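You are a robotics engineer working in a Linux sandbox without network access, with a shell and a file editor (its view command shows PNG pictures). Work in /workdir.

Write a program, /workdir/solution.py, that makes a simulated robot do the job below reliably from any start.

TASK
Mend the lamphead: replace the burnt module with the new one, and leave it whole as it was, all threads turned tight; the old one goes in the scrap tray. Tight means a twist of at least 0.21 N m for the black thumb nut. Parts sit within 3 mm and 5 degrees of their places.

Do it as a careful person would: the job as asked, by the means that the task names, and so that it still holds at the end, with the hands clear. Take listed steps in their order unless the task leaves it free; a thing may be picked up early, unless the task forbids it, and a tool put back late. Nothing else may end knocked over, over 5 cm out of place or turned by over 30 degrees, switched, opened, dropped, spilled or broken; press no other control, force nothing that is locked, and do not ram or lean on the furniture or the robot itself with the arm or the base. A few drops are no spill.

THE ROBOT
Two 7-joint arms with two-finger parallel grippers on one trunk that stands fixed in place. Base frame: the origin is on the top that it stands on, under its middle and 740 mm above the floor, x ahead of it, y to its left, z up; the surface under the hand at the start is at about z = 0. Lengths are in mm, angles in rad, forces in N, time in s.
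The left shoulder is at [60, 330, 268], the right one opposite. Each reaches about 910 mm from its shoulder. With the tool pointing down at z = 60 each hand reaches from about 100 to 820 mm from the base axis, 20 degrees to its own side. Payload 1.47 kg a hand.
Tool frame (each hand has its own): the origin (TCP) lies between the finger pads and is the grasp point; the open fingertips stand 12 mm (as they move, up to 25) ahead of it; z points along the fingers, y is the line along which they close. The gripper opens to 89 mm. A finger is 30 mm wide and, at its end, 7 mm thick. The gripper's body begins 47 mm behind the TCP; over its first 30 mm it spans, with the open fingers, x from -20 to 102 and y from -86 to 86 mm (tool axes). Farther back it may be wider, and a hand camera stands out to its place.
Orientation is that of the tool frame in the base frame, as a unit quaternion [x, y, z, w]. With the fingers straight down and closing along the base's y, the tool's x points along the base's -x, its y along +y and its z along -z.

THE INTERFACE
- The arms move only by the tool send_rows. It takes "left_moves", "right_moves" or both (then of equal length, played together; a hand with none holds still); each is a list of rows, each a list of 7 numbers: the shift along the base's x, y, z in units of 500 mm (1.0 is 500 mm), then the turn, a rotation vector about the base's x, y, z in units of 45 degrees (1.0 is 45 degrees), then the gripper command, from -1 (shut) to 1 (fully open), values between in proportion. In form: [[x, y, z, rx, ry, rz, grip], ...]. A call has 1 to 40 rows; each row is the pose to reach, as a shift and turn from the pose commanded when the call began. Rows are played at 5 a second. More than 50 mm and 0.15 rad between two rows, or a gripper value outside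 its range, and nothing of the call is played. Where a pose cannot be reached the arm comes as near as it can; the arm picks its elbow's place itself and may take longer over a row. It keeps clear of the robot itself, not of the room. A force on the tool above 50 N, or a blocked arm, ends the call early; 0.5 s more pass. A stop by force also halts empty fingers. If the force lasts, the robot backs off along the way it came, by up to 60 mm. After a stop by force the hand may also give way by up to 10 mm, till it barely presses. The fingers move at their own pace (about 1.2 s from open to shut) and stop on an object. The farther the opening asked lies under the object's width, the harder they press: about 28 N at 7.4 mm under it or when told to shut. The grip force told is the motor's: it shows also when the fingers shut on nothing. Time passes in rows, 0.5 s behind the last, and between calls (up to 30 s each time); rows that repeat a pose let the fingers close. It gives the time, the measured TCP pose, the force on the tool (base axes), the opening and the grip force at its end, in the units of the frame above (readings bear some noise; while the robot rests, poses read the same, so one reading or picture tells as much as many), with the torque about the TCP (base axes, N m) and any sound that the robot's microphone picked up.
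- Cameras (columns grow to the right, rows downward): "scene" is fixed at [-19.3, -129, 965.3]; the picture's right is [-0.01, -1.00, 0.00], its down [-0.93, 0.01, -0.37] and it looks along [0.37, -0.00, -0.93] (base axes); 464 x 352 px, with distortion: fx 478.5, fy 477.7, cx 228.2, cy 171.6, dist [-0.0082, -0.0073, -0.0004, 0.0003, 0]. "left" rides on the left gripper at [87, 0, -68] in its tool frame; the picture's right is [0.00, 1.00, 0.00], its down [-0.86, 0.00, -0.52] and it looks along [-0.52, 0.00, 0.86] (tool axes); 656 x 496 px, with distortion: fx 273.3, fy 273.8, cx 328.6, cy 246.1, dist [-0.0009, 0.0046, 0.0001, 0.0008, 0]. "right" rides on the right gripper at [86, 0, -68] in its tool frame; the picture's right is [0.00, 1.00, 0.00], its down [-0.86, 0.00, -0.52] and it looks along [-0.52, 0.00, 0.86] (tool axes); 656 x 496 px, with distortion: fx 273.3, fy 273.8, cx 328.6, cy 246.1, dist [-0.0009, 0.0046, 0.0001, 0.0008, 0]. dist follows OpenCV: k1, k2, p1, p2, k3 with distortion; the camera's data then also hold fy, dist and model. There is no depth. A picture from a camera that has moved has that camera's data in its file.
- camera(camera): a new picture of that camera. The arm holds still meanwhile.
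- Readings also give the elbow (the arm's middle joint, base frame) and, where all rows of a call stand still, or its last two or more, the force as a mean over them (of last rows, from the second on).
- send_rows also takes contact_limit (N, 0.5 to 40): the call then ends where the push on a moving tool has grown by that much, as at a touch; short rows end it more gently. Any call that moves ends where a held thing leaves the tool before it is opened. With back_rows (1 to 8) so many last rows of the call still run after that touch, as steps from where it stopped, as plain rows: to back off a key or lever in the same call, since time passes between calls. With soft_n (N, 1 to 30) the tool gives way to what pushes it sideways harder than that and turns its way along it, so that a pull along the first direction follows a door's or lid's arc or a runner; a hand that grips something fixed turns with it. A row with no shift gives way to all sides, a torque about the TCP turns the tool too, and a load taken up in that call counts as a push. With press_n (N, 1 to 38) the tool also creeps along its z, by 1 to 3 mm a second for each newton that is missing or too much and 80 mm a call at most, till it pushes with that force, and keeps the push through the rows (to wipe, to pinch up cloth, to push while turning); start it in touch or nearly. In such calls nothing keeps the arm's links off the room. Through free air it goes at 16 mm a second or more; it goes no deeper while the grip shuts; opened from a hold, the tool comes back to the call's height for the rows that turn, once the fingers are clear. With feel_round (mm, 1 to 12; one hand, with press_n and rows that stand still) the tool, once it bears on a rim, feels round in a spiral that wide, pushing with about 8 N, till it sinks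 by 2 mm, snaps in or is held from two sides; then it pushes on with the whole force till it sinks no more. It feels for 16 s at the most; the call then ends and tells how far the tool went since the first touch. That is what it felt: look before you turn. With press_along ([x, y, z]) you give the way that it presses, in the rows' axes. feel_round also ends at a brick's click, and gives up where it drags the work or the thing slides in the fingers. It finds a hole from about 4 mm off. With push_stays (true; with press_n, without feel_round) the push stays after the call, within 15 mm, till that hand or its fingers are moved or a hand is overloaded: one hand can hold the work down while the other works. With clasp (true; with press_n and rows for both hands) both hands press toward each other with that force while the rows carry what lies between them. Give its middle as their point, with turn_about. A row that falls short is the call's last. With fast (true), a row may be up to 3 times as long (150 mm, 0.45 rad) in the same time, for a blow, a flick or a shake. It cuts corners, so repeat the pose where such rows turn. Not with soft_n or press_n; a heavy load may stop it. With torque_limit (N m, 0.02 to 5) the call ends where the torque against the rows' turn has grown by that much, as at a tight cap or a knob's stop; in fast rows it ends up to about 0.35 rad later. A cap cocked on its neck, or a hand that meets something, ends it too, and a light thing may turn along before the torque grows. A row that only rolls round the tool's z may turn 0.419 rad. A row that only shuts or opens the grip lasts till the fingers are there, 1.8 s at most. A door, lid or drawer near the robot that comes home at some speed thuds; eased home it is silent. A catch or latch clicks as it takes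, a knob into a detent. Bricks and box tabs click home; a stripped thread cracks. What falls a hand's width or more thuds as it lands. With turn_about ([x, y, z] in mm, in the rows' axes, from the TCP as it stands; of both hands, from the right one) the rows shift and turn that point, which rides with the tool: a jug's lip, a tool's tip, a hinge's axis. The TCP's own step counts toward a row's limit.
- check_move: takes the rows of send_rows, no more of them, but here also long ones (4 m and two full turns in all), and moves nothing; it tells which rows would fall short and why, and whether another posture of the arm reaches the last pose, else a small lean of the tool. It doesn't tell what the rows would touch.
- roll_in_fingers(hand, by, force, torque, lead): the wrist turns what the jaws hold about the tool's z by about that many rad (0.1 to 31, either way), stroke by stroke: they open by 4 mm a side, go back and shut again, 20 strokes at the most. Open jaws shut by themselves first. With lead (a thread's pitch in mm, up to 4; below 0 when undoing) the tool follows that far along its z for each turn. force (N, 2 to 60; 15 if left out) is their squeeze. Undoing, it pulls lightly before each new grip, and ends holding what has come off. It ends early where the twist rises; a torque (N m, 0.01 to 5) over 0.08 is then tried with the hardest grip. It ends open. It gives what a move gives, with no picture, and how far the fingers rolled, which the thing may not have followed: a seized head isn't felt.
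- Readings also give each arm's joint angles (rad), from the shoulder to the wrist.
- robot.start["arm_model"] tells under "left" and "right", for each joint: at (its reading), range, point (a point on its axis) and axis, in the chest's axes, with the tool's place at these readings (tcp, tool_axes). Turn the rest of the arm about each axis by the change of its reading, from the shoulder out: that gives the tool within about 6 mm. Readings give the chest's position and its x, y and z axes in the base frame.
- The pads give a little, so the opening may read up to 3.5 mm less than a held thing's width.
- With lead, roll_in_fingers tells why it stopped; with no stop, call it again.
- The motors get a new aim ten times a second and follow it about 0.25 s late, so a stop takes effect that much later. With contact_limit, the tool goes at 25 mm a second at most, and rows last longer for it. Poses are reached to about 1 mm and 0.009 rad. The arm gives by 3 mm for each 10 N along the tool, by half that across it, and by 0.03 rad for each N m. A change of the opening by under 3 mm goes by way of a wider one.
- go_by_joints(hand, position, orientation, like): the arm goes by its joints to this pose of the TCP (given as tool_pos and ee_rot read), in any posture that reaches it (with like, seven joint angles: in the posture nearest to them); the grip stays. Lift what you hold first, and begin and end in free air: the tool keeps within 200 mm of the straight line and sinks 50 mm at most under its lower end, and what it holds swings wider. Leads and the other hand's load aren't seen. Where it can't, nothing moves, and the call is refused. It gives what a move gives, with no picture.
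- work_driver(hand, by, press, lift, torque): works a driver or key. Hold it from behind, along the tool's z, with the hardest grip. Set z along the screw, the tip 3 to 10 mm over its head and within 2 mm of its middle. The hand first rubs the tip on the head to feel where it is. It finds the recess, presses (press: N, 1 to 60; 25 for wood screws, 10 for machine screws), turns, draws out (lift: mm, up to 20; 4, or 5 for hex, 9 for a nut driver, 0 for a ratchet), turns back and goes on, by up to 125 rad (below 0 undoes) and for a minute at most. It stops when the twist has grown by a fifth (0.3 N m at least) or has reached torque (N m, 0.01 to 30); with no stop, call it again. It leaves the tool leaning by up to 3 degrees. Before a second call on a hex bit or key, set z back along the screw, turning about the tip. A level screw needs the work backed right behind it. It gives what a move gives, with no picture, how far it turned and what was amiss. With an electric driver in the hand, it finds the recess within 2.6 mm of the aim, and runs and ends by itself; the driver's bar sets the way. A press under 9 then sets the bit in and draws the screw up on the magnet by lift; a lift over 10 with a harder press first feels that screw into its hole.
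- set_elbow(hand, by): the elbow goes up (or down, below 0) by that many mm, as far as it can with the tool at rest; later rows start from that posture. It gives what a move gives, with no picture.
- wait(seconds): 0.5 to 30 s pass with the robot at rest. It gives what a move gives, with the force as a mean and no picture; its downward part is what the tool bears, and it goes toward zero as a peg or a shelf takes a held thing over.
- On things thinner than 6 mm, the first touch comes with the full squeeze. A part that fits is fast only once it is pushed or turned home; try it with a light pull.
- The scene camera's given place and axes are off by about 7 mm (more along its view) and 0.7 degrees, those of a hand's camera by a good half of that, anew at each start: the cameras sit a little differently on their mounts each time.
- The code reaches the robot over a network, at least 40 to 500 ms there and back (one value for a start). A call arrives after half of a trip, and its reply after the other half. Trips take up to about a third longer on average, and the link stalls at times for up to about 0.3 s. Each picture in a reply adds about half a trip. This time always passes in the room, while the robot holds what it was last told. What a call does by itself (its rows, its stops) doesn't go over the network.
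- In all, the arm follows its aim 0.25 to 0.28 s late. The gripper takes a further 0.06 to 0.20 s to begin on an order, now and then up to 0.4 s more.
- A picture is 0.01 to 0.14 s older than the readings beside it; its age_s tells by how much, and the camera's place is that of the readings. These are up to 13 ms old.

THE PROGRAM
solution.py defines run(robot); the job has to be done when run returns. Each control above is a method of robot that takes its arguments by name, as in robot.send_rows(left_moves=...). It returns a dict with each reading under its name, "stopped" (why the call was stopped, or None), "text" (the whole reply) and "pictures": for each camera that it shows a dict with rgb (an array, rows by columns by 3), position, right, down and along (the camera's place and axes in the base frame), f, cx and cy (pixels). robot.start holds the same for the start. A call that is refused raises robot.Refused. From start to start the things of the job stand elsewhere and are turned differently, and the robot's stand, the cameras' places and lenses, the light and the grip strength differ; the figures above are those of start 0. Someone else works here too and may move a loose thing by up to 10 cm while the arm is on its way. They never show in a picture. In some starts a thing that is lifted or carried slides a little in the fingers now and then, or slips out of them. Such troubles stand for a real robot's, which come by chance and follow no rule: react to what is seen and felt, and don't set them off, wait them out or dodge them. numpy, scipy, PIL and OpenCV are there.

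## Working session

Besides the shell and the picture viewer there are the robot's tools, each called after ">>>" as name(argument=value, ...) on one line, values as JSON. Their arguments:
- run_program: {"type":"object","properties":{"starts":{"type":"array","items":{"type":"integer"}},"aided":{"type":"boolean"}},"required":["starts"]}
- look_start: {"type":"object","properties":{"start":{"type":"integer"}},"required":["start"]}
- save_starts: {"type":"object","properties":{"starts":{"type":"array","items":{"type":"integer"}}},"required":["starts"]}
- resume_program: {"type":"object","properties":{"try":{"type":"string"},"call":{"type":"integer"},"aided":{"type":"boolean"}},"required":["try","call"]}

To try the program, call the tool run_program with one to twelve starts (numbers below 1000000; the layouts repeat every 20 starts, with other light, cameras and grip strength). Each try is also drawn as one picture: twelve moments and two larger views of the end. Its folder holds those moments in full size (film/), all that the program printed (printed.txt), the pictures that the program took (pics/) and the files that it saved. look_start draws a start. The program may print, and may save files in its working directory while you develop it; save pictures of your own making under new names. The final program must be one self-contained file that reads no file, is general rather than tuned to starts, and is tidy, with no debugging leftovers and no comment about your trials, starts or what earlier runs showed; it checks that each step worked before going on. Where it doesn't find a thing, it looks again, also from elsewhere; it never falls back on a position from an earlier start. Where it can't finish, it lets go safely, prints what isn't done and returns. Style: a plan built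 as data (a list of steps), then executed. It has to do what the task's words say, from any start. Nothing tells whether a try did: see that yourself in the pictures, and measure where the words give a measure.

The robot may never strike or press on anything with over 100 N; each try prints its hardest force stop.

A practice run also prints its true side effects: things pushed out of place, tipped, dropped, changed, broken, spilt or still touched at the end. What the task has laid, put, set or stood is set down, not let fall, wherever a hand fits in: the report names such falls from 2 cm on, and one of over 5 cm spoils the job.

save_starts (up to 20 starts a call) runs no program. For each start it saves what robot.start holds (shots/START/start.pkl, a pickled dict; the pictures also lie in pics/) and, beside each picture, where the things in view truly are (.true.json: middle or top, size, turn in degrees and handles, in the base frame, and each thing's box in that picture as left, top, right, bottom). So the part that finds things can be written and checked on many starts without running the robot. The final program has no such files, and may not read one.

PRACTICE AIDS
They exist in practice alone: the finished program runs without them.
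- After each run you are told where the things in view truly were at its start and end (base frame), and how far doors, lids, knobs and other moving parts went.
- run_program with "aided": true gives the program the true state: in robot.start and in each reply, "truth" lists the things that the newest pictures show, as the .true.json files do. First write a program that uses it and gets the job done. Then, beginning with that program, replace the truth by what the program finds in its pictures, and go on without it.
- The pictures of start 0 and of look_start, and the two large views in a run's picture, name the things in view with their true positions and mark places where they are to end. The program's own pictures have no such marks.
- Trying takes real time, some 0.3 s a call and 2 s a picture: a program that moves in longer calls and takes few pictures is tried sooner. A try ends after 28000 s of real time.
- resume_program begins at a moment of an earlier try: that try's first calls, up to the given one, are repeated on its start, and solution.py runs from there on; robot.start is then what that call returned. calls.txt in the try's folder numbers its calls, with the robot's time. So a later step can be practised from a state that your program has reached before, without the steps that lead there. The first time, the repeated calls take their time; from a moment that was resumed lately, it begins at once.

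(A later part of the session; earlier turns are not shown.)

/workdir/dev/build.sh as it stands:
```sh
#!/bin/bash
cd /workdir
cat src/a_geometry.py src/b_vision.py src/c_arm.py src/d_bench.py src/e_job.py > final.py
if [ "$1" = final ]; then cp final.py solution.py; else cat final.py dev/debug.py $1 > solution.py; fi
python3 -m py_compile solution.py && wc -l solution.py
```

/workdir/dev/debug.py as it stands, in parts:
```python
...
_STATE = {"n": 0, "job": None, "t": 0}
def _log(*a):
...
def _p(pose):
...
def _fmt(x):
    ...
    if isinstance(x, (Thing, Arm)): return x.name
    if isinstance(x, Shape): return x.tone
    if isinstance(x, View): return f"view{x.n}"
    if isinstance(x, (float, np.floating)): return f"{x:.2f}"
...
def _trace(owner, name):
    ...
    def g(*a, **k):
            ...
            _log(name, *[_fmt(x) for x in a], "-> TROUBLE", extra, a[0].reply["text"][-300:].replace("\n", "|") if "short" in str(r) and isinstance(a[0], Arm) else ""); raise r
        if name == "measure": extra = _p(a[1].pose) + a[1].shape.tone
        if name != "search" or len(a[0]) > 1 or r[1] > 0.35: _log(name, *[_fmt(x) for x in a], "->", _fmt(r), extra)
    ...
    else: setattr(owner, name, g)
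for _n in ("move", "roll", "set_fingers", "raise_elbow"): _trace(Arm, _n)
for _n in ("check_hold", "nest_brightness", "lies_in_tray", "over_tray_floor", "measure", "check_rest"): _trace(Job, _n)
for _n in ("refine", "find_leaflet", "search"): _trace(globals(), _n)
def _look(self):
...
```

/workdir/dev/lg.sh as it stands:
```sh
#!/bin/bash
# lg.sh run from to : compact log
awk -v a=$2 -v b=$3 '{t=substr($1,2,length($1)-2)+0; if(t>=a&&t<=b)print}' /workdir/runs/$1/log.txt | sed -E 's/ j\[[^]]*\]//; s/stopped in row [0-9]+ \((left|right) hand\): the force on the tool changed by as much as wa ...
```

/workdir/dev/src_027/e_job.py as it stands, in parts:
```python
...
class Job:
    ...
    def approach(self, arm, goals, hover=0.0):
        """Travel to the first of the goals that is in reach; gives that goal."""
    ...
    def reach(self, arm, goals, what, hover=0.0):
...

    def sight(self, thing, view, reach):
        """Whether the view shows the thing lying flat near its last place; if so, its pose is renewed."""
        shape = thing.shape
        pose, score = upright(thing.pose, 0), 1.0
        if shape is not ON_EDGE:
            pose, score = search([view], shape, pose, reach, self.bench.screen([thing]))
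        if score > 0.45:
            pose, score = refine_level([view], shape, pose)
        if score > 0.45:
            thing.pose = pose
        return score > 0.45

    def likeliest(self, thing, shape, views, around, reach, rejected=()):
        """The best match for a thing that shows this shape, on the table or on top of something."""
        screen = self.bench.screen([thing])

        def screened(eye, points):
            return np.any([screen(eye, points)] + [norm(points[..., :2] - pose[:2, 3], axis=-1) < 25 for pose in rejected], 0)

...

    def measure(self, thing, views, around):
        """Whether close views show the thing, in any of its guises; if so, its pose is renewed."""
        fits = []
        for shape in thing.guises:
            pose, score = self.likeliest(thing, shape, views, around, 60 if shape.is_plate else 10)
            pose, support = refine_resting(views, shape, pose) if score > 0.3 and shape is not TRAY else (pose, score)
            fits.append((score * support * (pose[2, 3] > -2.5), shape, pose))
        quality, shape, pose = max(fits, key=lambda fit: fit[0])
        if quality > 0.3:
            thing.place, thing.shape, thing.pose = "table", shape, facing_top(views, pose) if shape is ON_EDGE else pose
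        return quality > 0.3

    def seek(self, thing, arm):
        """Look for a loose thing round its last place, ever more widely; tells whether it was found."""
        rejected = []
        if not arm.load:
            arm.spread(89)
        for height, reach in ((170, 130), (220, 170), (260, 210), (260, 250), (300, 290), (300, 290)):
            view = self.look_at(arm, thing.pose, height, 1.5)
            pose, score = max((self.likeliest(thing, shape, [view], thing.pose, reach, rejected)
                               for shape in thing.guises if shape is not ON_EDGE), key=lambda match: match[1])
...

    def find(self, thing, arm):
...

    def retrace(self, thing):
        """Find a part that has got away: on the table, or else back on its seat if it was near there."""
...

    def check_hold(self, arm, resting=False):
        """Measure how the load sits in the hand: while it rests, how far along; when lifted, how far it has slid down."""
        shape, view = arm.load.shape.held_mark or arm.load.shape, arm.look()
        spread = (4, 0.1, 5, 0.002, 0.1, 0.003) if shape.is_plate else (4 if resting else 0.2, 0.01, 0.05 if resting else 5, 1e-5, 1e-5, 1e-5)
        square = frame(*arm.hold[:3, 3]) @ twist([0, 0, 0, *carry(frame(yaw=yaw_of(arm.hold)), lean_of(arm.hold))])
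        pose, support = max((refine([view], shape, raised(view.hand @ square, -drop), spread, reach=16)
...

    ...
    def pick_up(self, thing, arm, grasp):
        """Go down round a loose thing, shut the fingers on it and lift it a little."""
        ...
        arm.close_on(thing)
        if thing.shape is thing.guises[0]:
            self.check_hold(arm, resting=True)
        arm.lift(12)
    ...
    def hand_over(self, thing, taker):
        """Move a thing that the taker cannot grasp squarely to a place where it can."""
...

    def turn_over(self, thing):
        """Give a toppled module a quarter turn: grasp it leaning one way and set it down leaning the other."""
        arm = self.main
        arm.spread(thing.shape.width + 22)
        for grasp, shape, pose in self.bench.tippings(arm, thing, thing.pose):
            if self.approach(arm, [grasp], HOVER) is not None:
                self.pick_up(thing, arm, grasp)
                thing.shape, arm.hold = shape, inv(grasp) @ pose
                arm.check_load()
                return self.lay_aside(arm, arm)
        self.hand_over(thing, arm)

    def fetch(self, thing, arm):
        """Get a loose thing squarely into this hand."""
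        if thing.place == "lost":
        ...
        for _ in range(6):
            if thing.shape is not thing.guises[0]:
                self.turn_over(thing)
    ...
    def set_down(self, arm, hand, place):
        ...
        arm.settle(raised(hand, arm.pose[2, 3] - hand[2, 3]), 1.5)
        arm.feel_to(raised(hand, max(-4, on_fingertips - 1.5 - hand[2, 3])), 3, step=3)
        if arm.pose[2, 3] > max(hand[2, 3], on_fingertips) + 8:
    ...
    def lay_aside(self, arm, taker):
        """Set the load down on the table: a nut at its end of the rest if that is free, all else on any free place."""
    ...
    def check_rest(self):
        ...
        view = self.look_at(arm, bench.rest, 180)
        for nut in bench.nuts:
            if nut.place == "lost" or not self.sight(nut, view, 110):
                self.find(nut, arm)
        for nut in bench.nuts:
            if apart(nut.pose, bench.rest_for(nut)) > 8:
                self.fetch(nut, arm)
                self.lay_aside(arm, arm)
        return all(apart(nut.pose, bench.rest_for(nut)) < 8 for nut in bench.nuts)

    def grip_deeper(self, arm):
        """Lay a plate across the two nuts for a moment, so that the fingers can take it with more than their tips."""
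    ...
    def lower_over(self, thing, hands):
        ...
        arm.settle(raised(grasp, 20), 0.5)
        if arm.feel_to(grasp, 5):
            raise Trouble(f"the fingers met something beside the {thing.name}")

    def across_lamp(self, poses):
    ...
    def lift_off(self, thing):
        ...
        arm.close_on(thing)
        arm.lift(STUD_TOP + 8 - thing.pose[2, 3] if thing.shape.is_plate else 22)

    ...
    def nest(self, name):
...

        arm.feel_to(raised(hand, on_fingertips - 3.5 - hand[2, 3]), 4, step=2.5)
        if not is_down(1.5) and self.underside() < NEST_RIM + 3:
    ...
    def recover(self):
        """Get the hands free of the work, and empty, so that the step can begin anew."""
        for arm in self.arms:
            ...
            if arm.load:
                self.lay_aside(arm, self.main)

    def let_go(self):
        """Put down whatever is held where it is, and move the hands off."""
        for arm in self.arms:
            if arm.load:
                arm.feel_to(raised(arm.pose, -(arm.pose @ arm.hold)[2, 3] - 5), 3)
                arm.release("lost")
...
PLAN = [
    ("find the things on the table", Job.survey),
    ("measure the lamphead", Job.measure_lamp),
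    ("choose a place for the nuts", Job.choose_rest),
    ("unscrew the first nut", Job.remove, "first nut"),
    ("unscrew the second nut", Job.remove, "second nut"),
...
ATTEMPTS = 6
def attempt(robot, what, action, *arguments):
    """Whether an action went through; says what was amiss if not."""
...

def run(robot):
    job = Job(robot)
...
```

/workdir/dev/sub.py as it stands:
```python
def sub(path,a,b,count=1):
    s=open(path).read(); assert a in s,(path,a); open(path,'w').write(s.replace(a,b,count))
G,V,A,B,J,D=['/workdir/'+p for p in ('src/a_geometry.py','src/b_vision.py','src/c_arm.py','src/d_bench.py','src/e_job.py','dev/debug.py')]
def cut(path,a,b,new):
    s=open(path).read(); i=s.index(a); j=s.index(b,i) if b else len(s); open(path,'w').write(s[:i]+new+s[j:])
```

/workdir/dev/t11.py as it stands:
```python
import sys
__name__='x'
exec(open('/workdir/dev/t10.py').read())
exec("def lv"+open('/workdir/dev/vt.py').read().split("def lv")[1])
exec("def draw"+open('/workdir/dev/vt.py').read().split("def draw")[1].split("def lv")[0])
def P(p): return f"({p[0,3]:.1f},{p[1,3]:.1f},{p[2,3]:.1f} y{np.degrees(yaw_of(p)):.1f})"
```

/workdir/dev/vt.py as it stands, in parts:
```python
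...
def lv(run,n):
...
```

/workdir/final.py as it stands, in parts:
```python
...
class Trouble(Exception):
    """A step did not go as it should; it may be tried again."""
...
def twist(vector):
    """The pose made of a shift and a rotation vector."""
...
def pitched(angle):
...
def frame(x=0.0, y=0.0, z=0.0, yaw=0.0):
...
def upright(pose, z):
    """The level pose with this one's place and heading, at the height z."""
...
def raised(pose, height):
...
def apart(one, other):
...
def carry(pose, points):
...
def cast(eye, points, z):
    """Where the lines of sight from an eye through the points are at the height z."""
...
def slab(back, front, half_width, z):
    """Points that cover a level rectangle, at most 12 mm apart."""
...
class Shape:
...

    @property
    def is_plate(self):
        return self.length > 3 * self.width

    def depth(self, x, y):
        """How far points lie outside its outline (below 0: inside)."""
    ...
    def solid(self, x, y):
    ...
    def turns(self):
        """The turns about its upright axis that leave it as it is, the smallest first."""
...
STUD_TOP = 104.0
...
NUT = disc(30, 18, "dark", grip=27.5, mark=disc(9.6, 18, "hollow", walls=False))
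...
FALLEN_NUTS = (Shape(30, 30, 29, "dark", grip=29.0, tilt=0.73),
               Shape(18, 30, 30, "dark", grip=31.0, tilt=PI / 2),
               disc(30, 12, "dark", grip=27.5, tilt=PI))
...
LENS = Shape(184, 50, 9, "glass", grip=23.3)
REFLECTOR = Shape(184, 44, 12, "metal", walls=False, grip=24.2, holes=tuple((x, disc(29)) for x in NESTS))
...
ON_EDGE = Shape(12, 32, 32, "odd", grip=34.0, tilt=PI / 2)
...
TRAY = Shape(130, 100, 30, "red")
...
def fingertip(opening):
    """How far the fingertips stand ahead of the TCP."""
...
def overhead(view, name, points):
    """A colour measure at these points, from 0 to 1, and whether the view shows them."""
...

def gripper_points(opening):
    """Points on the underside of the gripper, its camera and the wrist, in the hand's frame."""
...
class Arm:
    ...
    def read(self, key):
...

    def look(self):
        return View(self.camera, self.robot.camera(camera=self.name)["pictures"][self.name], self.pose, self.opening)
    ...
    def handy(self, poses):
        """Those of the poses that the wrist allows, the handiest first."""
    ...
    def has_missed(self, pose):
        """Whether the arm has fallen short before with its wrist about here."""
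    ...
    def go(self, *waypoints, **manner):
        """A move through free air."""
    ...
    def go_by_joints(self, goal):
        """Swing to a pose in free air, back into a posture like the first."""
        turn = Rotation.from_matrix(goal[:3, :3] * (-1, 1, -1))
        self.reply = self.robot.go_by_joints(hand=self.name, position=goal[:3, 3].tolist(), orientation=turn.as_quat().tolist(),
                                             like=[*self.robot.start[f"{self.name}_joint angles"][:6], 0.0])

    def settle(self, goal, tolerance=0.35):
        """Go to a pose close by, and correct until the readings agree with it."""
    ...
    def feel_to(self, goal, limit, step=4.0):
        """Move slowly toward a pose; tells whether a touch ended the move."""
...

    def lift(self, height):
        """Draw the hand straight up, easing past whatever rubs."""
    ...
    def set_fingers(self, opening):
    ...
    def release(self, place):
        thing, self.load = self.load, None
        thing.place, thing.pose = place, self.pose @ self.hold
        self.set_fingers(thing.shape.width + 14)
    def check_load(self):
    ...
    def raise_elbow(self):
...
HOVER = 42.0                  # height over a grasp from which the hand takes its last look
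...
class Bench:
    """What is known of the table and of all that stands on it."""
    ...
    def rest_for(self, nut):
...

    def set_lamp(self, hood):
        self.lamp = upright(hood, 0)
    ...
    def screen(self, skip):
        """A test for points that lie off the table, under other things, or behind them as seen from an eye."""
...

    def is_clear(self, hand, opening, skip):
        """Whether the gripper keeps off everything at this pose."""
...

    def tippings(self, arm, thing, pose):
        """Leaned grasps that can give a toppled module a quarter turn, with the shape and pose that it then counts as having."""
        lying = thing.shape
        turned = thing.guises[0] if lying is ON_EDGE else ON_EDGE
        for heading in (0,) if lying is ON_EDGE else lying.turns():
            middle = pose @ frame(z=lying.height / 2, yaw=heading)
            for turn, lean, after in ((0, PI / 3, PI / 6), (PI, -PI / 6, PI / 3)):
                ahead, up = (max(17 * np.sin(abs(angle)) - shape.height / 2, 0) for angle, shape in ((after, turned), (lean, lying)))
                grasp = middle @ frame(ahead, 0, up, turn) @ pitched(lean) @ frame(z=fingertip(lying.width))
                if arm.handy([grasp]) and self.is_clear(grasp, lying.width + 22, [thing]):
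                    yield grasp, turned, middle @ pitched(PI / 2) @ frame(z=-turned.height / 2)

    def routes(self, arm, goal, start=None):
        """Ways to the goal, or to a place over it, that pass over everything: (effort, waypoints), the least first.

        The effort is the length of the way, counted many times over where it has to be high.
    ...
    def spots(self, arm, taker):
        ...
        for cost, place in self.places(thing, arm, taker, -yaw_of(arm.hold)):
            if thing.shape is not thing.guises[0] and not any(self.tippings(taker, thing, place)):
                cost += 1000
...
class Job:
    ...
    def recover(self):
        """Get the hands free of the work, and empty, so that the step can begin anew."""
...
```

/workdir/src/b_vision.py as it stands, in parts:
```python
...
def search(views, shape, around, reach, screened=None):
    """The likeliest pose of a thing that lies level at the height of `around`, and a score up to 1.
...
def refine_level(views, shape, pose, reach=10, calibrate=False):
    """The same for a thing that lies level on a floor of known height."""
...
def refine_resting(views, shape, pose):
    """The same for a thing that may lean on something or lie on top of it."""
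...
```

```bash
cd /workdir; cat > /tmp/e3.py <<'EOF'
exec(open('/workdir/dev/sub.py').read())
# --- bench
cut(B,'    def tippings','    def routes','''    def tippings(self, arm, thing, pose):
        """Leaned grasps that can tip a toppled thing toward upright, with the shape and pose that it then counts as having."""
        lying, tip = thing.shape, min(thing.shape.tilt, PI / 2)
        turned = next(shape for shape in thing.guises if np.isclose(shape.tilt, lying.tilt - tip))
        for heading in lying.turns() if turned.tilt else (0,):
            middle = pose @ frame(z=lying.height / 2, yaw=heading)
            for turn, lean, after in ((0, tip * 2 / 3, tip / 3), (PI, -tip / 3, tip * 2 / 3)):
                up, up_after = (max(17 * np.sin(abs(angle)) - shape.height / 2, -7)
                                for angle, shape in ((lean, lying), (after, turned)))
                ahead = (up_after - up * np.cos(tip)) / np.sin(tip)
                grasp = middle @ frame(ahead, 0, up, turn) @ pitched(lean) @ frame(z=fingertip(lying.width))
                if arm.handy([grasp]) and not arm.has_missed(grasp) and self.is_clear(grasp, lying.width + 22, [thing]):
                    yield grasp, turned, middle @ pitched(tip) @ frame(z=-turned.height / 2)

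''')
sub(B,'''    def is_clear(self''','''    def stands_out(self, thing, views, pose):
        """Whether a plate at this pose shows its colour wherever only the bare table lies behind it."""
        shape, values = thing.shape, []
        points = slab(6 - shape.length / 2, shape.length / 2 - 6, shape.width / 2 - 5, shape.height)
        points = carry(pose, points[shape.solid(*points.T[:2])])
        for view in views:
            eye, (value, seen) = view.pose[:3, 3], overhead(view, shape.tone, points)
            values += list(value[seen & ~self.screen([thing])(eye, cast(eye, points, 0)[None])[0]])
        return len(values) > len(points) / 2 and np.mean(values) > 0.5

    def is_clear(self''')
sub(B,'if thing.shape is not thing.guises[0] and not any(','if thing.shape.tilt and not any(')
# --- arm
sub(A,'''        thing, self.load = self.load, None
''','''        thing, self.load, self.misses = self.load, None, []
''')
sub(A,'''    def look(self):''','''    @property
    def is_twisted(self):
        return abs(self.read("joint angles")[2]) > 1.7

    def look(self):''')
sub(A,'''back into a posture like the first."""''','''back into the usual posture."""''')
sub(A,'''like=[*self.robot.start[f"{self.name}_joint angles"][:6], 0.0])''','''like=USUAL_POSTURE)''')
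sub(A,'''def gripper_points(''','''USUAL_POSTURE = [0.0, -0.4, 0.0, 1.5, 0.0, 1.5, 0.0]


def gripper_points(''')
EOF
python3 /tmp/e3.py; cat src/*.py > final.py
cat > dev/t21.py <<'EOF'
exec(open('/workdir/dev/t11.py').read())
def L(x,y,z,yaw,a=0,b=0): return frame(x,y,z,np.radians(yaw))@twist([0,0,0,np.radians(a),np.radians(b),0])
for R,ns,lamp,others,pose in (
 ('027_start48',(45,46,47),L(200,-149.9,0,-90),{'hood':L(280.5,-520.1,0,119.9)},L(280.5,-514.0,9.4,-60.9,0.5,-5.0)),
 ('027_start48',(57,58,59),L(200,-149.9,0,-90),{'hood':L(280.5,-520.1,0,119.9)},L(213.9,-182.1,1.3,-89.1,-10.9,-1.0)),
 ('018_start10',(45,46,47),L(250.1,-99.9,0,-89.9),{},L(421.8,-344.8,9.4,-102.7,1.0,0.4)),
 ('018_start18',(45,46,47),L(200,-50,0,-90.1),{},L(207.5,-507.2,0,-89.6))):
    b=Bench(); b.set_lamp(lamp); t=b.things['lens plate']; t.place='lost'
    for n,p in others.items(): b.things[n].pose=p; b.things[n].place='table'
    vs=[lv(R,n) for n in ns]
    import inspect
    _m=np.mean
    def spy(v,*a,**k): print('   n',len(v),'mean %.2f'%_m(v)); return _m(v)
    np.mean=spy; r=b.stands_out(t,vs,pose); np.mean=_m
    print(R,r)
EOF
python3 dev/t21.py
```

```text
027_start48 False
027_start48 False
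   n 240 mean 1.00
018_start10 True
   n 240 mean 1.00
018_start18 True
```

```bash
cd /workdir; grep -n -B4 -A3 'STOP' runs/027_start48/log.txt | grep -B4 -A3 -E 'STOP.*(50|above|exceed)' | cut -c1-330 | head -30; echo; grep -h 'STOP' runs/02[2378]*/log.txt | sed -E 's/.*STOP //; s/row [0-9]+//; s/(left|right)//; s/[0-9.]+/N/g' | cut -c1-110 | sort | uniq -c | sort -rn
```

```text
66-[339] move right (199.5,-69.8,143.4 y82.7 l-0.9,0.3) -> None  @(199.9,-70.0,143.4 y82.7 l-0.9,0.3) op29.5 F[0.2, 0.4, -0.4] j[2.0, -0.7, -0.9, 2.7, -0.7, 1.1, -3.0]
67-[351] move right (199.9,-70.0,147.4 y-118.3 l0.0,0.0) -> None  @(199.2,-70.0,146.8 y-118.2 l-0.1,0.1) op29.2 F[0.0, -0.1, -0.3] j[1.3, -0.5, -0.2, 2.8, -0.1, 0.9, 0.1]
68-[352] raise_elbow right -> None  @(199.2,-69.9,146.9 y-118.2 l-0.1,0.1) op29.2 F[-0.6, 0.1, -0.1] j[1.3, -0.5, -0.2, 2.8, -0.1, 0.9, 0.1]
69-[359] move right (400.0,-449.3,61.4 y180.0 l-0.0,0.0) -> None  @(400.2,-449.8,61.3 y-179.7 l0.1,-0.1) op29.2 F[-0.7, 0.2, 0.2] j[0.7, -0.1, -1.1, 2.6, -0.1, 0.5, -0.3]
70:[362] move right (400.0,-449.3,23.5 y180.0 l-0.0,0.0) -> stopped in row 14 (right hand): the force on the tool passed its limit at 50 N (the readings are from after the stop); the commanded pose is now the measured one  @(400.4,-448.3,25.1 y179.8 l0.1,-0.1) op29.2 F[-0.3, -0.4, 0.2] j[0.7, 0.2, -1.0, 2.6, 0.3, 0.4, -0.6] STOP
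71-[364] set_fingers right 44 -> None  @(400.4,-448.3,25.1 y179.8 l0.0,-0.1) op44.1 F[0.2, 0.8, 0.3] j[0.7, 0.2, -1.0, 2.6, 0.3, 0.4, -0.6]
72-[365] move right (400.4,-448.3,77.1 y179.8 l0.0,-0.1) -> None  @(399.7,-449.1,77.0 y179.8 l0.1,-0.1) op44.1 F[0.1, -0.1, -0.8] j[0.7, -0.2, -1.1, 2.6, -0.3, 0.6, -0.1]
73-[365] look right 20 (399.7,-449.1,77.0 y179.8 l0.1,-0.1)

    387 stopped in  ( hand): the force on the tool changed by as much as was asked; the commanded pose now lies on the
     88 the twist at the wrist rose to the torque asked for
     48 it has come off its thread and is still held
      3 stopped in  ( hand): the held thing left the tool; the commanded pose is now the measured one 
      3 stopped in  ( hand): it sank and bears again, or is held from two sides; the commanded pose is now the measure
      1 stopped in  ( hand): the held thing left the tool; the commanded pose is now the measured one
      1 stopped in  ( hand): the force on the tool passed its limit at N N (the readings are from after the stop); the
```

```bash
cd /workdir; cat > /tmp/e4.py <<'EOF'
exec(open('/workdir/dev/sub.py').read())
sub(A,'''    def lift(self, height):''','''    def lower(self, goal, limit):
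        """The same for a way down onto something hard, with the last stretch slower still."""
        if self.pose[2, 3] > goal[2, 3] + 13 and self.feel_to(raised(goal, 11), limit, step=3):
            return True
        return self.feel_to(goal, limit, step=1.5)

    def lift(self, height):''')
cut(J,'    def sight','    def likeliest','''    def sight(self, thing, view, reach):
        """Whether the view shows the thing lying as before, near its last place; if so, its pose is renewed."""
        shape = thing.shape
        pose, score = upright(thing.pose, 0), 1.0
        if shape is not ON_EDGE:
            pose, score = search([view], shape, pose, reach, self.bench.screen([thing]))
        if score > 0.45 and thing in self.bench.nuts:
            fits = {guise: fit_nut([view], guise, pose) for guise in thing.guises}
            pose, score = fits[shape]
            if any(share > score for _, share in fits.values()):
                return False
        if score > 0.45 and shape not in FALLEN_NUTS:
            pose, score = refine_level([view], shape, pose)
        if score > 0.45:
            thing.pose = pose
        return score > 0.45

''')
cut(J,'    def measure(self','    def seek','''    def measure(self, thing, views, around):
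        """Whether close views show the thing, in any of its guises; if so, its pose is renewed."""
        fits = []
        for shape in thing.guises:
            pose, score = self.likeliest(thing, shape, views, around, 60 if shape.is_plate else 10)
            support = score
            if score > 0.3 and thing in self.bench.nuts:
                pose, support = fit_nut(views, shape, pose)
                score = support
            elif score > 0.3 and shape is not TRAY:
                pose, support = refine_resting(views, shape, pose)
            if pose[2, 3] < -2.5 or shape in (LENS, REFLECTOR) and not self.bench.stands_out(thing, views, pose):
                support = 0.0
            fits.append((score * support, shape, pose))
        quality, shape, pose = max(fits, key=lambda fit: fit[0])
        if quality > 0.3:
            thing.place, thing.shape, thing.pose = "table", shape, facing_top(views, pose) if shape is ON_EDGE else pose
        return quality > 0.3

''')
cut(J,'    def retrace','    def check_hold','''    def feel_for(self, plate):
        """Feel with the fingertips how high over its seat a plate lies on the lamphead; far below 0 if it is not there."""
        arm, seat, opening = self.main, self.bench.seat(plate), plate.shape.width - 16
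        arm.spread(opening)
        hands = [seat @ frame(z=plate.shape.height + fingertip(opening), yaw=turn) for turn in plate.shape.turns()]
        clearance = STUD_TOP + 12 - seat[2, 3]
        hand = self.reach(arm, arm.handy(hands), "the lamphead", hover=clearance)
        arm.settle(raised(hand, clearance), 1.0)
        arm.feel_to(raised(hand, -6), 3, step=1.5)
        height = arm.pose[2, 3] - hand[2, 3]
        arm.lift(clearance + 10 - height)
        return height

    def retrace(self, thing):
        """Find a part that has got away: on the table, or else on the lamphead if it was near there."""
        seat, is_plate = self.bench.seat(thing), thing.shape.is_plate
        off = apart(thing.pose, seat)
        if not (is_plate and off < 12 and abs(self.feel_for(thing)) < 3):
            if self.seek(thing, self.main):
                return
            height = self.feel_for(thing) if is_plate and off < 120 else 0
            if off >= 120 or height < -3:
                raise Trouble(f"the {thing.name} is nowhere to be seen")
            seat = raised(seat, height * (height > 3))
        thing.place, thing.shape, thing.pose = "lamp", thing.guises[0], seat

''')
sub(J,'''        if thing.shape is thing.guises[0]:
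            self.check_hold''','''        if not thing.shape.tilt:
            self.check_hold''')
cut(J,'    def turn_over','    def fetch','''    def turn_over(self, thing):
        """Tip a toppled thing toward upright: grasp it leaning one way and set it down leaning the other."""
        arm = self.main
        arm.spread(thing.shape.width + 22)
        for grasp, shape, pose in self.bench.tippings(arm, thing, thing.pose):
            if self.approach(arm, [grasp], HOVER) is not None:
                self.pick_up(thing, arm, grasp)
                thing.shape, arm.hold = shape, inv(grasp) @ pose
                arm.check_load()
                self.lay_aside(arm, arm)
                return self.find(thing, arm)
        self.hand_over(thing, arm)

''')
sub(J,'if thing.shape is not thing.guises[0]:','if thing.shape.tilt:')
sub(J,'arm.feel_to(raised(hand, max(-4, on_fingertips - 1.5 - hand[2, 3])), 3, step=3)','arm.lower(raised(hand, max(-4, on_fingertips - 1.5 - hand[2, 3])), 3)')
sub(J,'arm.feel_to(raised(hand, on_fingertips - 3.5 - hand[2, 3]), 4, step=2.5)','arm.lower(raised(hand, on_fingertips - 3.5 - hand[2, 3]), 4)')
cut(J,'''        for nut in bench.nuts:
            if apart(nut.pose''','    def grip_deeper','''        for nut in bench.nuts:
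            if not bench.is_at_rest(nut):
                self.fetch(nut, arm)
                self.lay_aside(arm, arm)
        return all(bench.is_at_rest(nut) for nut in bench.nuts)

''')
sub(B,'''    def set_lamp''','''    def is_at_rest(self, nut):
        return nut.shape is NUT and apart(nut.pose, self.rest_for(nut)) < 8

    def set_lamp''')
sub(J,'''        if arm.feel_to(grasp, 5):
''','''        if arm.feel_to(grasp, 5):
            thing.place = "lost"
''')
sub(J,'arm.lift(STUD_TOP + 8 - thing.pose[2, 3] if','arm.lift(STUD_TOP + 8 - thing.seat[1] if')
sub(J,'''                self.lay_aside(arm, self.main)

    def let_go''','''                self.lay_aside(arm, self.main)
        for arm in self.arms:
            if arm.is_twisted and self.approach(arm, [frame(380, 330 * arm.side, 380, PI)]) is not None:
                arm.go_by_joints(arm.pose)
                arm.raise_elbow()

    def let_go''')
sub(J,'''"""Get the hands free of the work, and empty, so that the step can begin anew."""''','''"""Get the hands free of the work and empty, and the arms untwisted, so that the step can begin anew."""''')
cut(J,'def run(robot)',None,'''def carry_out(robot, job, what, step, *arguments):
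    """Whether a step of the plan got done. It is begun again after trouble, once the hands are empty."""
    for _ in range(ATTEMPTS):
        if attempt(robot, what, step, job, *arguments):
            return True
        any(attempt(robot, "free the hands", job.recover) for _ in range(4))
        if any(arm.load for arm in job.arms):
            break
    return False


def run(robot):
    job = Job(robot)
    for number, step in enumerate(PLAN):
        if not carry_out(robot, job, *step):
            attempt(robot, "let go", job.let_go)
            print("Not done: " + "; ".join(what for what, *_ in PLAN[number:]))
            return
    print("Done: the lamphead is mended, both nuts are tight and the burnt module is in the scrap tray.")
''')
sub(J,'''        spread = (4, 0.1, 5, 0.002, 0.1, 0.003) if shape.is_plate else (4 if resting else 0.2, 0.01, 0.05 if resting else 5, 1e-5, 1e-5, 1e-5)
''','''        spread = (4, 0.01, 0.05, 1e-5, 1e-5, 1e-5) if resting else (0.2, 0.01, 5, 1e-5, 1e-5, 1e-5)
        if shape.is_plate:
            spread = (4, 0.1, 5, 0.002, 0.1, 0.003)
''')
sub(D,'"measure", "check_rest")','"measure", "check_rest", "feel_for", "sight")')
sub(D,'''if name == "measure": extra = _p(a[1].pose) + a[1].shape.tone''','''if name in ("measure", "sight"): extra = _p(a[1].pose) + a[1].shape.tone + f" tilt{a[1].shape.tilt:.1f}"''')
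sub(D,'for _n in ("refine", "find_leaflet", "search")','for _n in ("refine", "find_leaflet", "search", "fit_nut")')
sub(D,'''return x.tone
''','''return x.tone + (f"{x.tilt:.1f}" if x.tilt else "")
''')
sub(D,'"raise_elbow"): _trace','"raise_elbow", "go_by_joints"): _trace')
EOF
python3 /tmp/e4.py; dev/build.sh; grep -n 'hover' src/e_job.py | head -20
```

```text
1710 solution.py
14:    def travel(self, arm, goal, hover=0.0):
15:        """Go to the height `hover` over the goal, if there is a way there and on to the goal itself."""
16:        for _, route in self.bench.routes(arm, raised(goal, hover))[:4]:
17:            if arm.can_follow(route + [goal, raised(goal, HOVER + 20)] * bool(hover)):
24:    def approach(self, arm, goals, hover=0.0):
28:            if self.travel(arm, goal, hover):
32:    def reach(self, arm, goals, what, hover=0.0):
33:        goal = self.approach(arm, goals, hover)
129:        hand = self.reach(arm, arm.handy(hands), "the lamphead", hover=clearance)
266:        hand = self.approach(arm, hands, hover=20)
268:            hand = self.reach(arm, bench.spots(arm, taker), f"a free place for the {thing.name}", hover=20)
292:        hand = self.approach(arm, self.bench.over_rest(arm), hover=20)
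313:        grasp = self.reach(arm, hands, f"the {thing.name}", hover=20)
362:        seat = self.reach(arm, hands, f"the seat of the {thing.name}", hover=12) @ arm.hold
492:                hand = self.approach(arm, arm.handy(floors)[:3], hover=50)
```

```bash
cd /workdir; cat > dev/x_nut.py <<'EOF'

def _say(j, what):
    t = j.things["first nut"]
    _log("#####", what, t.place, t.shape.tilt, _p(t.pose)); print(f"[{_STATE['t']:.0f}]", what, t.place, round(t.shape.tilt, 1), _p(t.pose))
def _topple(j):
    t = j.things["first nut"]
    if t.place == "lost": j.retrace(t)
    if t.shape is NUT:
        t.shape = FALLEN_NUTS[2]
        j.turn_over(t)
    _say(j, "after first")
    if t.shape is FALLEN_NUTS[1]:
        t.pose = t.pose @ frame(yaw=PI)
        j.turn_over(t)
    _say(j, "after second")
def _right(j):
    t = j.things["first nut"]
    j.fetch(t, j.main)
    j.lay_aside(j.main, j.main)
    _say(j, "righted")
def _drop(j):
    t, a = j.things["first nut"], j.main
    j.fetch(t, a)
    rng = np.random.default_rng(int(abs(a.pose[0, 3]) * 1000 + _STATE["t"]))
    a.go(raised(a.pose, rng.uniform(25, 70)) @ twist([0, 0, 0, 0, rng.uniform(0.1, 0.5), 0]))
    a.set_fingers(a.opening + 8); a.set_fingers(0)
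    try: a.check_load()
    except Trouble: pass
    j.recover()
    j.retrace(t)
    _say(j, "dropped")
PLAN[4:] = [("topple", _topple), ("right", _right)] + [("drop", _drop), ("right", _right)] * 3
ATTEMPTS = 4
EOF
dev/build.sh dev/x_nut.py
```

```text
1743 solution.py
```

>>> run_program(starts=[2,5,6,12], aided=true)

```text
start 2: the program ran to its end; ended at 855 s after 322 calls; force stops 0; side effects: none; picture: runs/029_start2/film.png
truly, at the start (base frame, mm): module middle [250.0, 144.0, 51.0], turned -90.0 degrees; module middle [250.0, 100.0, 51.0], turned -90.0 degrees; module middle [352.0, -165.0, 6.0], turned 109.0 degrees; reflector block middle [250.0, 100.0, 64.0], turned -90.0 degrees; lens plate middle [250.0, 100.0, 77.0], turned -90.0 degrees; lamp hood middle [250.0, 100.0, 84.0], turned -90.0 degrees; black thumb nut middle [250.0, 180.0, 99.0], turned -90.0 degrees; black thumb nut middle [250.0, 20.0, 99.0], turned -90.0 degrees; burnt module middle [250.0, 56.0, 51.0], turned -90.0 degrees; scrap top [366.0, 32.0, 4.0], turned -112.0 degrees; lamphead leaflet middle [570.0, 45.0, 133.0], turned -94.0 degrees; scrap tray middle [366.0, 32.0, 15.0], turned -112.0 degrees
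truly, at the end (base frame, mm): module middle [250.0, 144.0, 51.0], turned -90.0 degrees; module middle [250.0, 100.0, 51.0], turned -90.0 degrees; module middle [352.0, -165.0, 6.0], turned 109.0 degrees; reflector block middle [250.0, 100.0, 64.0], turned -90.0 degrees; lens plate middle [250.0, 100.0, 77.0], turned -90.0 degrees; lamp hood middle [250.0, 100.0, 85.0], turned -90.0 degrees; black thumb nut middle [401.0, 506.0, 15.0], turned 152.0 degrees; black thumb nut middle [250.0, 20.0, 99.0], turned -90.0 degrees; burnt module middle [250.0, 56.0, 51.0], turned -90.0 degrees; scrap top [366.0, 32.0, 4.0], turned -112.0 degrees
[560] topple: the first nut is nowhere to be seen
[571] after first table 1.6 (400.0,439.8,0.0 y119.9 l0.0,0.0)
[586] topple: the fingers shut to 0 mm, not on the first nut
[728] topple: the first nut is nowhere to be seen
Not done: topple; right; drop; right; drop; right; drop; right

start 5: the program ran to its end; ended at 1113 s after 763 calls; force stops 0; side effects: none; picture: runs/029_start5/film.png
truly, at the start (base frame, mm): module middle [200.0, -106.0, 51.0], turned -90.0 degrees; module middle [200.0, -150.0, 51.0], turned -90.0 degrees; module middle [260.0, -400.0, 6.0], turned 8.0 degrees; reflector block middle [200.0, -150.0, 64.0], turned -90.0 degrees; lens plate middle [200.0, -150.0, 77.0], turned -90.0 degrees; lamp hood middle [200.0, -150.0, 84.0], turned -90.0 degrees; black thumb nut middle [200.0, -70.0, 99.0], turned -90.0 degrees; black thumb nut middle [200.0, -230.0, 99.0], turned -90.0 degrees; burnt module middle [200.0, -194.0, 51.0], turned -90.0 degrees; scrap top [320.0, 120.0, 4.0], turned -90.0 degrees; lamphead leaflet middle [485.0, -228.0, 133.0], turned -85.0 degrees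; scrap tray middle [320.0, 120.0, 15.0], turned -90.0 degrees
truly, at the end (base frame, mm): module middle [200.0, -106.0, 51.0], turned -90.0 degrees; module middle [200.0, -150.0, 51.0], turned -90.0 degrees; module middle [260.0, -400.0, 6.0], turned 8.0 degrees; reflector block middle [200.0, -150.0, 64.0], turned -90.0 degrees; lens plate middle [200.0, -150.0, 77.0], turned -90.0 degrees; lamp hood middle [200.0, -150.0, 85.0], turned -90.0 degrees; black thumb nut middle [358.0, -522.0, 9.0], turned 104.0 degrees; black thumb nut middle [200.0, -230.0, 99.0], turned -90.0 degrees; burnt module middle [200.0, -194.0, 51.0], turned -90.0 degrees; scrap top [320.0, 120.0, 4.0], turned -90.0 degrees; strap clamp middle [279.0, 795.0, 5.0], turned 0.0 degrees
[515] topple: the first nut is nowhere to be seen
[528] after first table 1.6 (366.1,-646.4,0.0 y-63.3 l0.0,0.0)
[586] after second table 0.0 (356.4,-522.5,0.0 y151.9 l0.0,0.0)
[714] right: the first nut does not keep its place
Not done: right; drop; right; drop; right; drop; right

start 6: the program ran to its end; ended at 1182 s after 544 calls; force stops 0; side effects: none; picture: runs/029_start6/film.png
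truly, at the start (base frame, mm): module middle [250.0, -156.0, 51.0], turned -90.0 degrees; module middle [250.0, -200.0, 51.0], turned -90.0 degrees; module middle [439.0, -316.0, 6.0], turned 57.0 degrees; reflector block middle [250.0, -200.0, 64.0], turned -90.0 degrees; lens plate middle [250.0, -200.0, 77.0], turned -90.0 degrees; lamp hood middle [250.0, -200.0, 84.0], turned -90.0 degrees; black thumb nut middle [250.0, -120.0, 99.0], turned -90.0 degrees; black thumb nut middle [250.0, -280.0, 99.0], turned -90.0 degrees; burnt module middle [250.0, -244.0, 51.0], turned -90.0 degrees; scrap top [370.0, 70.0, 4.0], turned -90.0 degrees; scrap tray middle [370.0, 70.0, 15.0], turned -90.0 degrees; lamphead leaflet middle [593.0, -252.0, 133.0], turned -90.0 degrees
truly, at the end (base frame, mm): module middle [250.0, -156.0, 51.0], turned -90.0 degrees; module middle [250.0, -200.0, 51.0], turned -90.0 degrees; module middle [439.0, -316.0, 6.0], turned 57.0 degrees; reflector block middle [250.0, -200.0, 64.0], turned -90.0 degrees; lens plate middle [250.0, -200.0, 77.0], turned -90.0 degrees; lamp hood middle [250.0, -200.0, 85.0], turned -90.0 degrees; black thumb nut middle [332.0, -543.0, 15.0], turned 119.0 degrees; black thumb nut middle [250.0, -280.0, 99.0], turned -90.0 degrees; burnt module middle [250.0, -244.0, 51.0], turned -90.0 degrees; scrap top [370.0, 70.0, 4.0], turned -90.0 degrees; strap clamp middle [329.0, 745.0, 5.0], turned 0.0 degrees; strap clamp middle [329.0, 800.0, 5.0], turned 0.0 degrees; brass thumb nut middle [230.0, 790.0, 9.0], turned -90.0 degrees
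[491] topple: the first nut is nowhere to be seen
[505] after first table 1.6 (280.4,-660.8,0.0 y149.9 l0.0,0.0)
[518] topple: the right hand fell short of its goal
[520] after first table 1.6 (280.4,-660.8,0.0 y-30.1 l0.0,0.0)
[586] after second table 3.1 (320.5,-560.8,0.0 y-123.7 l0.0,0.0)
[713] right: the first nut is nowhere to be seen
[820] righted table 0.0 (320.4,-560.5,0.0 y118.1 l0.0,0.0)
Not done: drop; right; drop; right; drop; right

start 12: the program ran to its end; ended at 1327 s after 576 calls; force stops 0; side effects: none; picture: runs/029_start12/film.png
truly, at the start (base frame, mm): module middle [300.0, -56.0, 51.0], turned -90.0 degrees; module middle [300.0, -100.0, 51.0], turned -90.0 degrees; module middle [446.0, -295.0, 6.0], turned 158.0 degrees; reflector block middle [300.0, -100.0, 64.0], turned -90.0 degrees; lens plate middle [300.0, -100.0, 77.0], turned -90.0 degrees; lamp hood middle [300.0, -100.0, 84.0], turned -90.0 degrees; black thumb nut middle [300.0, -20.0, 99.0], turned -90.0 degrees; black thumb nut middle [300.0, -180.0, 99.0], turned -90.0 degrees; burnt module middle [300.0, -144.0, 51.0], turned -90.0 degrees; scrap top [420.0, 170.0, 4.0], turned -90.0 degrees; lamphead leaflet middle [605.0, -175.0, 133.0], turned -83.0 degrees; scrap tray middle [420.0, 170.0, 15.0], turned -90.0 degrees
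truly, at the end (base frame, mm): module middle [300.0, -56.0, 51.0], turned -90.0 degrees; module middle [300.0, -100.0, 51.0], turned -90.0 degrees; module middle [446.0, -295.0, 6.0], turned 158.0 degrees; reflector block middle [300.0, -100.0, 64.0], turned -90.0 degrees; lens plate middle [300.0, -100.0, 77.0], turned -90.0 degrees; lamp hood middle [300.0, -100.0, 85.0], turned -90.0 degrees; black thumb nut middle [400.0, -449.0, 9.0], turned -30.0 degrees; black thumb nut middle [300.0, -180.0, 99.0], turned -90.0 degrees; burnt module middle [300.0, -144.0, 51.0], turned -90.0 degrees; scrap top [420.0, 170.0, 4.0], turned -90.0 degrees; lamphead leaflet middle [605.0, -175.0, 133.0], turned -83.0 degrees
[560] topple: the first nut is nowhere to be seen
[560] after first table 1.6 (440.7,-539.8,0.0 y150.0 l0.0,0.0)
[632] after second table 0.0 (400.9,-450.6,0.0 y157.5 l0.0,0.0)
[673] righted table 0.0 (400.6,-449.6,0.0 y84.4 l0.0,0.0)
[743] dropped table 3.1 (473.5,-493.7,0.0 y45.0 l0.0,0.0)
[992] righted table 0.0 (400.1,-449.5,0.0 y-28.1 l0.0,0.0)
[1058] dropped table 0.7 (410.0,-445.5,0.0 y74.3 l0.0,0.0)
[1156] righted table 0.0 (400.8,-449.9,0.0 y-50.6 l0.0,0.0)
[1225] dropped table 0.7 (417.2,-463.9,0.0 y-70.4 l0.0,0.0)
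[1326] righted table 0.0 (400.2,-449.5,0.0 y163.1 l0.0,0.0)
Done: the lamphead is mended, both nuts are tight and the burnt module is in the scrap tray.
```

```bash
cd /workdir; dev/lg.sh 029_start2 375 600 170 | grep -vE 'move|no way' | head -70
```

```text
[382] set_fingers 44 -> None  @(380.5,179.3,24.8 y150.0 l0.1,-0.2) op43.4 F[0.1, 0.2, 0.5]
[383] look 20 (381,180.2,75.7 y150.0 l0,-0.1) nut[381, 180, 9]y105.0t0
[383] search [view20] dark (380.4,179.3,0.0 y150.0) 60 . -> [(381.2,180.1,0.0 y150.0) 0.94] 
[383] fit_nut [view20] dark (381.2,180.1,0.0 y150.0) -> [(381.2,180,0.0 y146.3) 0.93] 
[383] fit_nut [view20] dark0.7 (381.2,180.1,0.0 y150.0) -> [(383.5,176.7,0.0 y122.0) 0.64] 
[383] fit_nut [view20] dark1.6 (381.2,180.1,0.0 y150.0) -> [(381.5,178.5,0.0 y32.5) 0.34] 
[383] fit_nut [view20] dark3.1 (381.2,180.1,0.0 y150.0) -> [(381,180.1,0.0 y33.7) 0.60] 
[383] refine [view20] dark (381.2,180,0.0 y146.3) . 10 False -> [(381.1,179.8,-0.0 y146.3) 0.94] 
[383] sight . first nut view20 60 -> True (381.1,179.8,0.0 y146.3)dark tilt0.0
[383] ===== topple
[396] set_fingers 0 -> None  @(374.3,193.7,26.0 y115.9 l-0.1,60.3) op29.1 F[0.2, 0.4, 0.7]
[412] set_fingers 44 -> None  @(411,421,30.2 y119.9 l0.2,-29.9) op44.3 F[0.1, 0.3, -0.2]
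[413] look 21 (411.3,420.2,82.3 y119.9 l0.2,-29.9) nut[402, 437, 15]y30.0t90
[413] search [view21] dark1.6 (400,439.8,0.0 y119.9) 60 . -> [(400.5,440.3,0.0 y-159.1) 0.73] 
[413] fit_nut [view21] dark (400.5,440.3,0.0 y-159.1) -> [(403.3,434.3,0.0 y56.2) 0.24] 
[413] fit_nut [view21] dark0.7 (400.5,440.3,0.0 y-159.1) -> [(402.9,434.7,0.0 y122.1) 0.62] 
[413] fit_nut [view21] dark1.6 (400.5,440.3,0.0 y-159.1) -> [(404.4,432.3,0.0 y118.1) 0.38] 
[413] fit_nut [view21] dark3.1 (400.5,440.3,0.0 y-159.1) -> [(400.4,440.3,0.0 y-157.5) 0.22] 
[413] sight . first nut view21 60 -> False (400,439.8,0.0 y119.9)dark tilt1.6
[426] look 22 (412.7,420.4,170.2 y-58.8 l0.1,-0.1) nut[402, 437, 15]y30.0t90
[426] search [view22] dark (400,439.8,0.0 y119.9) 130 . -> [(402.7,434.6,0.0 y119.9) 0.89] 
[426] search [view22] dark0.7 (400,439.8,0.0 y119.9) 130 . -> [(402.7,434.6,0.0 y154.1) 0.72] 
[426] search [view22] dark1.6 (400,439.8,0.0 y119.9) 130 . -> [(402.5,436.3,0.0 y138.7) 0.92] 
[426] search [view22] dark3.1 (400,439.8,0.0 y119.9) 130 . -> [(404.7,432.6,0.0 y119.9) 0.90] 
[434] look 23 (377.9,431,149.6 y-168.4) nut[402, 437, 15]y30.0t90
[438] look 24 (395.6,460,149.2 y105.1 l0.2,-0.1) nut[402, 437, 15]y30.0t90
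[450] look 25 (413.8,414.3,150.9 y-65.3 l0,0.2) nut[402, 437, 15]y30.0t90
[450] search [view23 view24 view25] dark (402.5,436.3,0.0 y138.7) 10 . -> [(403.3,435.1,0.0 y138.7) 0.85] 
[450] fit_nut [view23 view24 view25] dark (403.3,435.1,0.0 y138.7) -> [(403.9,433.7,0.0 y129.4) 0.28] 
[450] search [view23 view24 view25] dark0.7 (402.5,436.3,0.0 y138.7) 10 . -> [(403.3,435.1,0.0 y103.9) 0.69] 
[450] fit_nut [view23 view24 view25] dark0.7 (403.3,435.1,0.0 y103.9) -> [(404.5,433.6,0.0 y22.1) 0.30] 
[450] search [view23 view24 view25] dark1.6 (402.5,436.3,0.0 y138.7) 10 . -> [(403,434.8,0.0 y126.4) 0.90] 
[450] fit_nut [view23 view24 view25] dark1.6 (403,434.8,0.0 y126.4) -> [(403.6,434.1,0.0 y-59.9) 0.47] 
[450] search [view23 view24 view25] dark3.1 (402.5,436.3,0.0 y138.7) 10 . -> [(403.3,435.1,0.0 y138.7) 0.84] 
[450] fit_nut [view23 view24 view25] dark3.1 (403.3,435.1,0.0 y138.7) -> [(403.8,435.6,0.0 y123.7) 0.20] 
[450] measure . first nut [view23 view24 view25] (402.5,436.3,0.0 y138.7) -> False (400,439.8,0.0 y119.9)dark tilt1.6
[458] look 26 (375.1,434.7,220.6 y-167.7 l-0.1,0.0) nut[402, 437, 15]y30.0t90
[467] look 27 (393.2,463,259.1 y105.7 l-0.2,0.0) nut[402, 437, 15]y30.0t90
[479] look 28 (409.4,417.8,260.3 y-64.6 l0.1,0.1) nut[402, 437, 15]y30.0t90
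[490] look 29 (376.5,433.9,299.8 y-168.0) nut[402, 437, 15]y30.0t90
[490] search [view29] dark (400,439.8,0.0 y119.9) 290 . -> [(88.7,752.6,0.0 y119.9) 0.36] 
[490] search [view29] dark0.7 (400,439.8,0.0 y119.9) 290 . -> [(90.7,748.6,0.0 y-178.3) 0.52] 
[490] search [view29] dark1.6 (400,439.8,0.0 y119.9) 290 . -> [(94.5,744.3,0.0 y92.1) 0.74] 
[500] look 30 (164.7,753.1,149.9 y160.8 l0,-0.2) nut[402, 437, 15]y30.0t90
[511] look 31 (215.9,739.4,151.0 y-10.3 l-0,0.2) nut[402, 437, 15]y30.0t90
[518] look 32 (180.5,721.9,149.3 y-113.3 l0.3,-0.0) nut[402, 437, 15]y30.0t90
[518] search [view30 view31 view32] dark (94.5,744.3,0.0 y92.1) 10 . -> [(65.3,771.1,0.0 y92.1) 0.18] 
[518] search [view30 view31 view32] dark0.7 (94.5,744.3,0.0 y92.1) 10 . -> [(65.3,769.1,0.0 y-178.5) 0.24] 
[518] search [view30 view31 view32] dark1.6 (94.5,744.3,0.0 y92.1) 10 . -> [(63,766.8,0.0 y2.1) 0.24] 
[518] search [view30 view31 view32] dark3.1 (94.5,744.3,0.0 y92.1) 10 . -> [(63.3,769.1,0.0 y92.1) 0.18] 
[518] measure . first nut [view30 view31 view32] (94.5,744.3,0.0 y92.1) -> False (400,439.8,0.0 y119.9)dark tilt1.6
[527] look 33 (393.7,463.9,299.5 y106.0 l-0.3,-0.2) nut[402, 437, 15]y30.0t90
[527] search [view33] dark (400,439.8,0.0 y119.9) 290 . -> [(690.7,750.6,0.0 y119.9) 0.63] 
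[527] search [view33] dark0.7 (400,439.8,0.0 y119.9) 290 . -> [(688.7,748.6,0.0 y-178.3) 0.66] 
[527] search [view33] dark1.6 (400,439.8,0.0 y119.9) 290 . -> [(504.5,742.3,0.0 y92.1) 0.71] 
[527] search [view33] dark3.1 (400,439.8,0.0 y119.9) 290 . -> [(690.7,752.6,0.0 y119.9) 0.59] 
[545] look 34 (510.8,715,150.8 y-39.7 l-0.2,0.4) nut[402, 437, 15]y30.0t90
[552] look 35 (473,716.7,149.7 y-142.8 l0.3,-0.3) nut[402, 437, 15]y30.0t90
[560] raise_elbow -> None  @(476.3,749.6,150.9 y130.6 l-0,0.1) op88.7 F[1, 0.1, 0.6]
[560] look 36 (476.3,749.6,150.9 y130.6 l-0,0.1) nut[402, 437, 15]y30.0t90
[560] search [view34 view35 view36] dark (504.5,742.3,0.0 y92.1) 10 . -> [(533.3,759.1,0.0 y92.1) 0.18] 
[560] search [view34 view35 view36] dark0.7 (504.5,742.3,0.0 y92.1) 10 . -> [(533.3,765.1,0.0 y-178.5) 0.22] 
[560] search [view34 view35 view36] dark1.6 (504.5,742.3,0.0 y92.1) 10 . -> [(535,762.8,0.0 y2.1) 0.24] 
[560] search [view34 view35 view36] dark3.1 (504.5,742.3,0.0 y92.1) 10 . -> [(535.3,763.1,0.0 y92.1) 0.18] 
[560] measure . first nut [view34 view35 view36] (504.5,742.3,0.0 y92.1) -> False (400,439.8,0.0 y119.9)dark tilt1.6
[560] !!!!! topple the first nut is nowhere to be seen
[560] ===== free the hands
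[570] go_by_joints (380.6,331.1,378.9 y-179.8 l-0.2,0.0) -> None  @(380.3,330.9,379.1 y-179.5 l-0.1,-0.1) op88.7 F[-0.2, 0.3, 0.2]
[571] raise_elbow -> None  @(380.4,331,379.0 y-179.7 l-0.1,-0.2) op88.7 F[0.9, 0.5, 0.8]
[571] ===== topple
```

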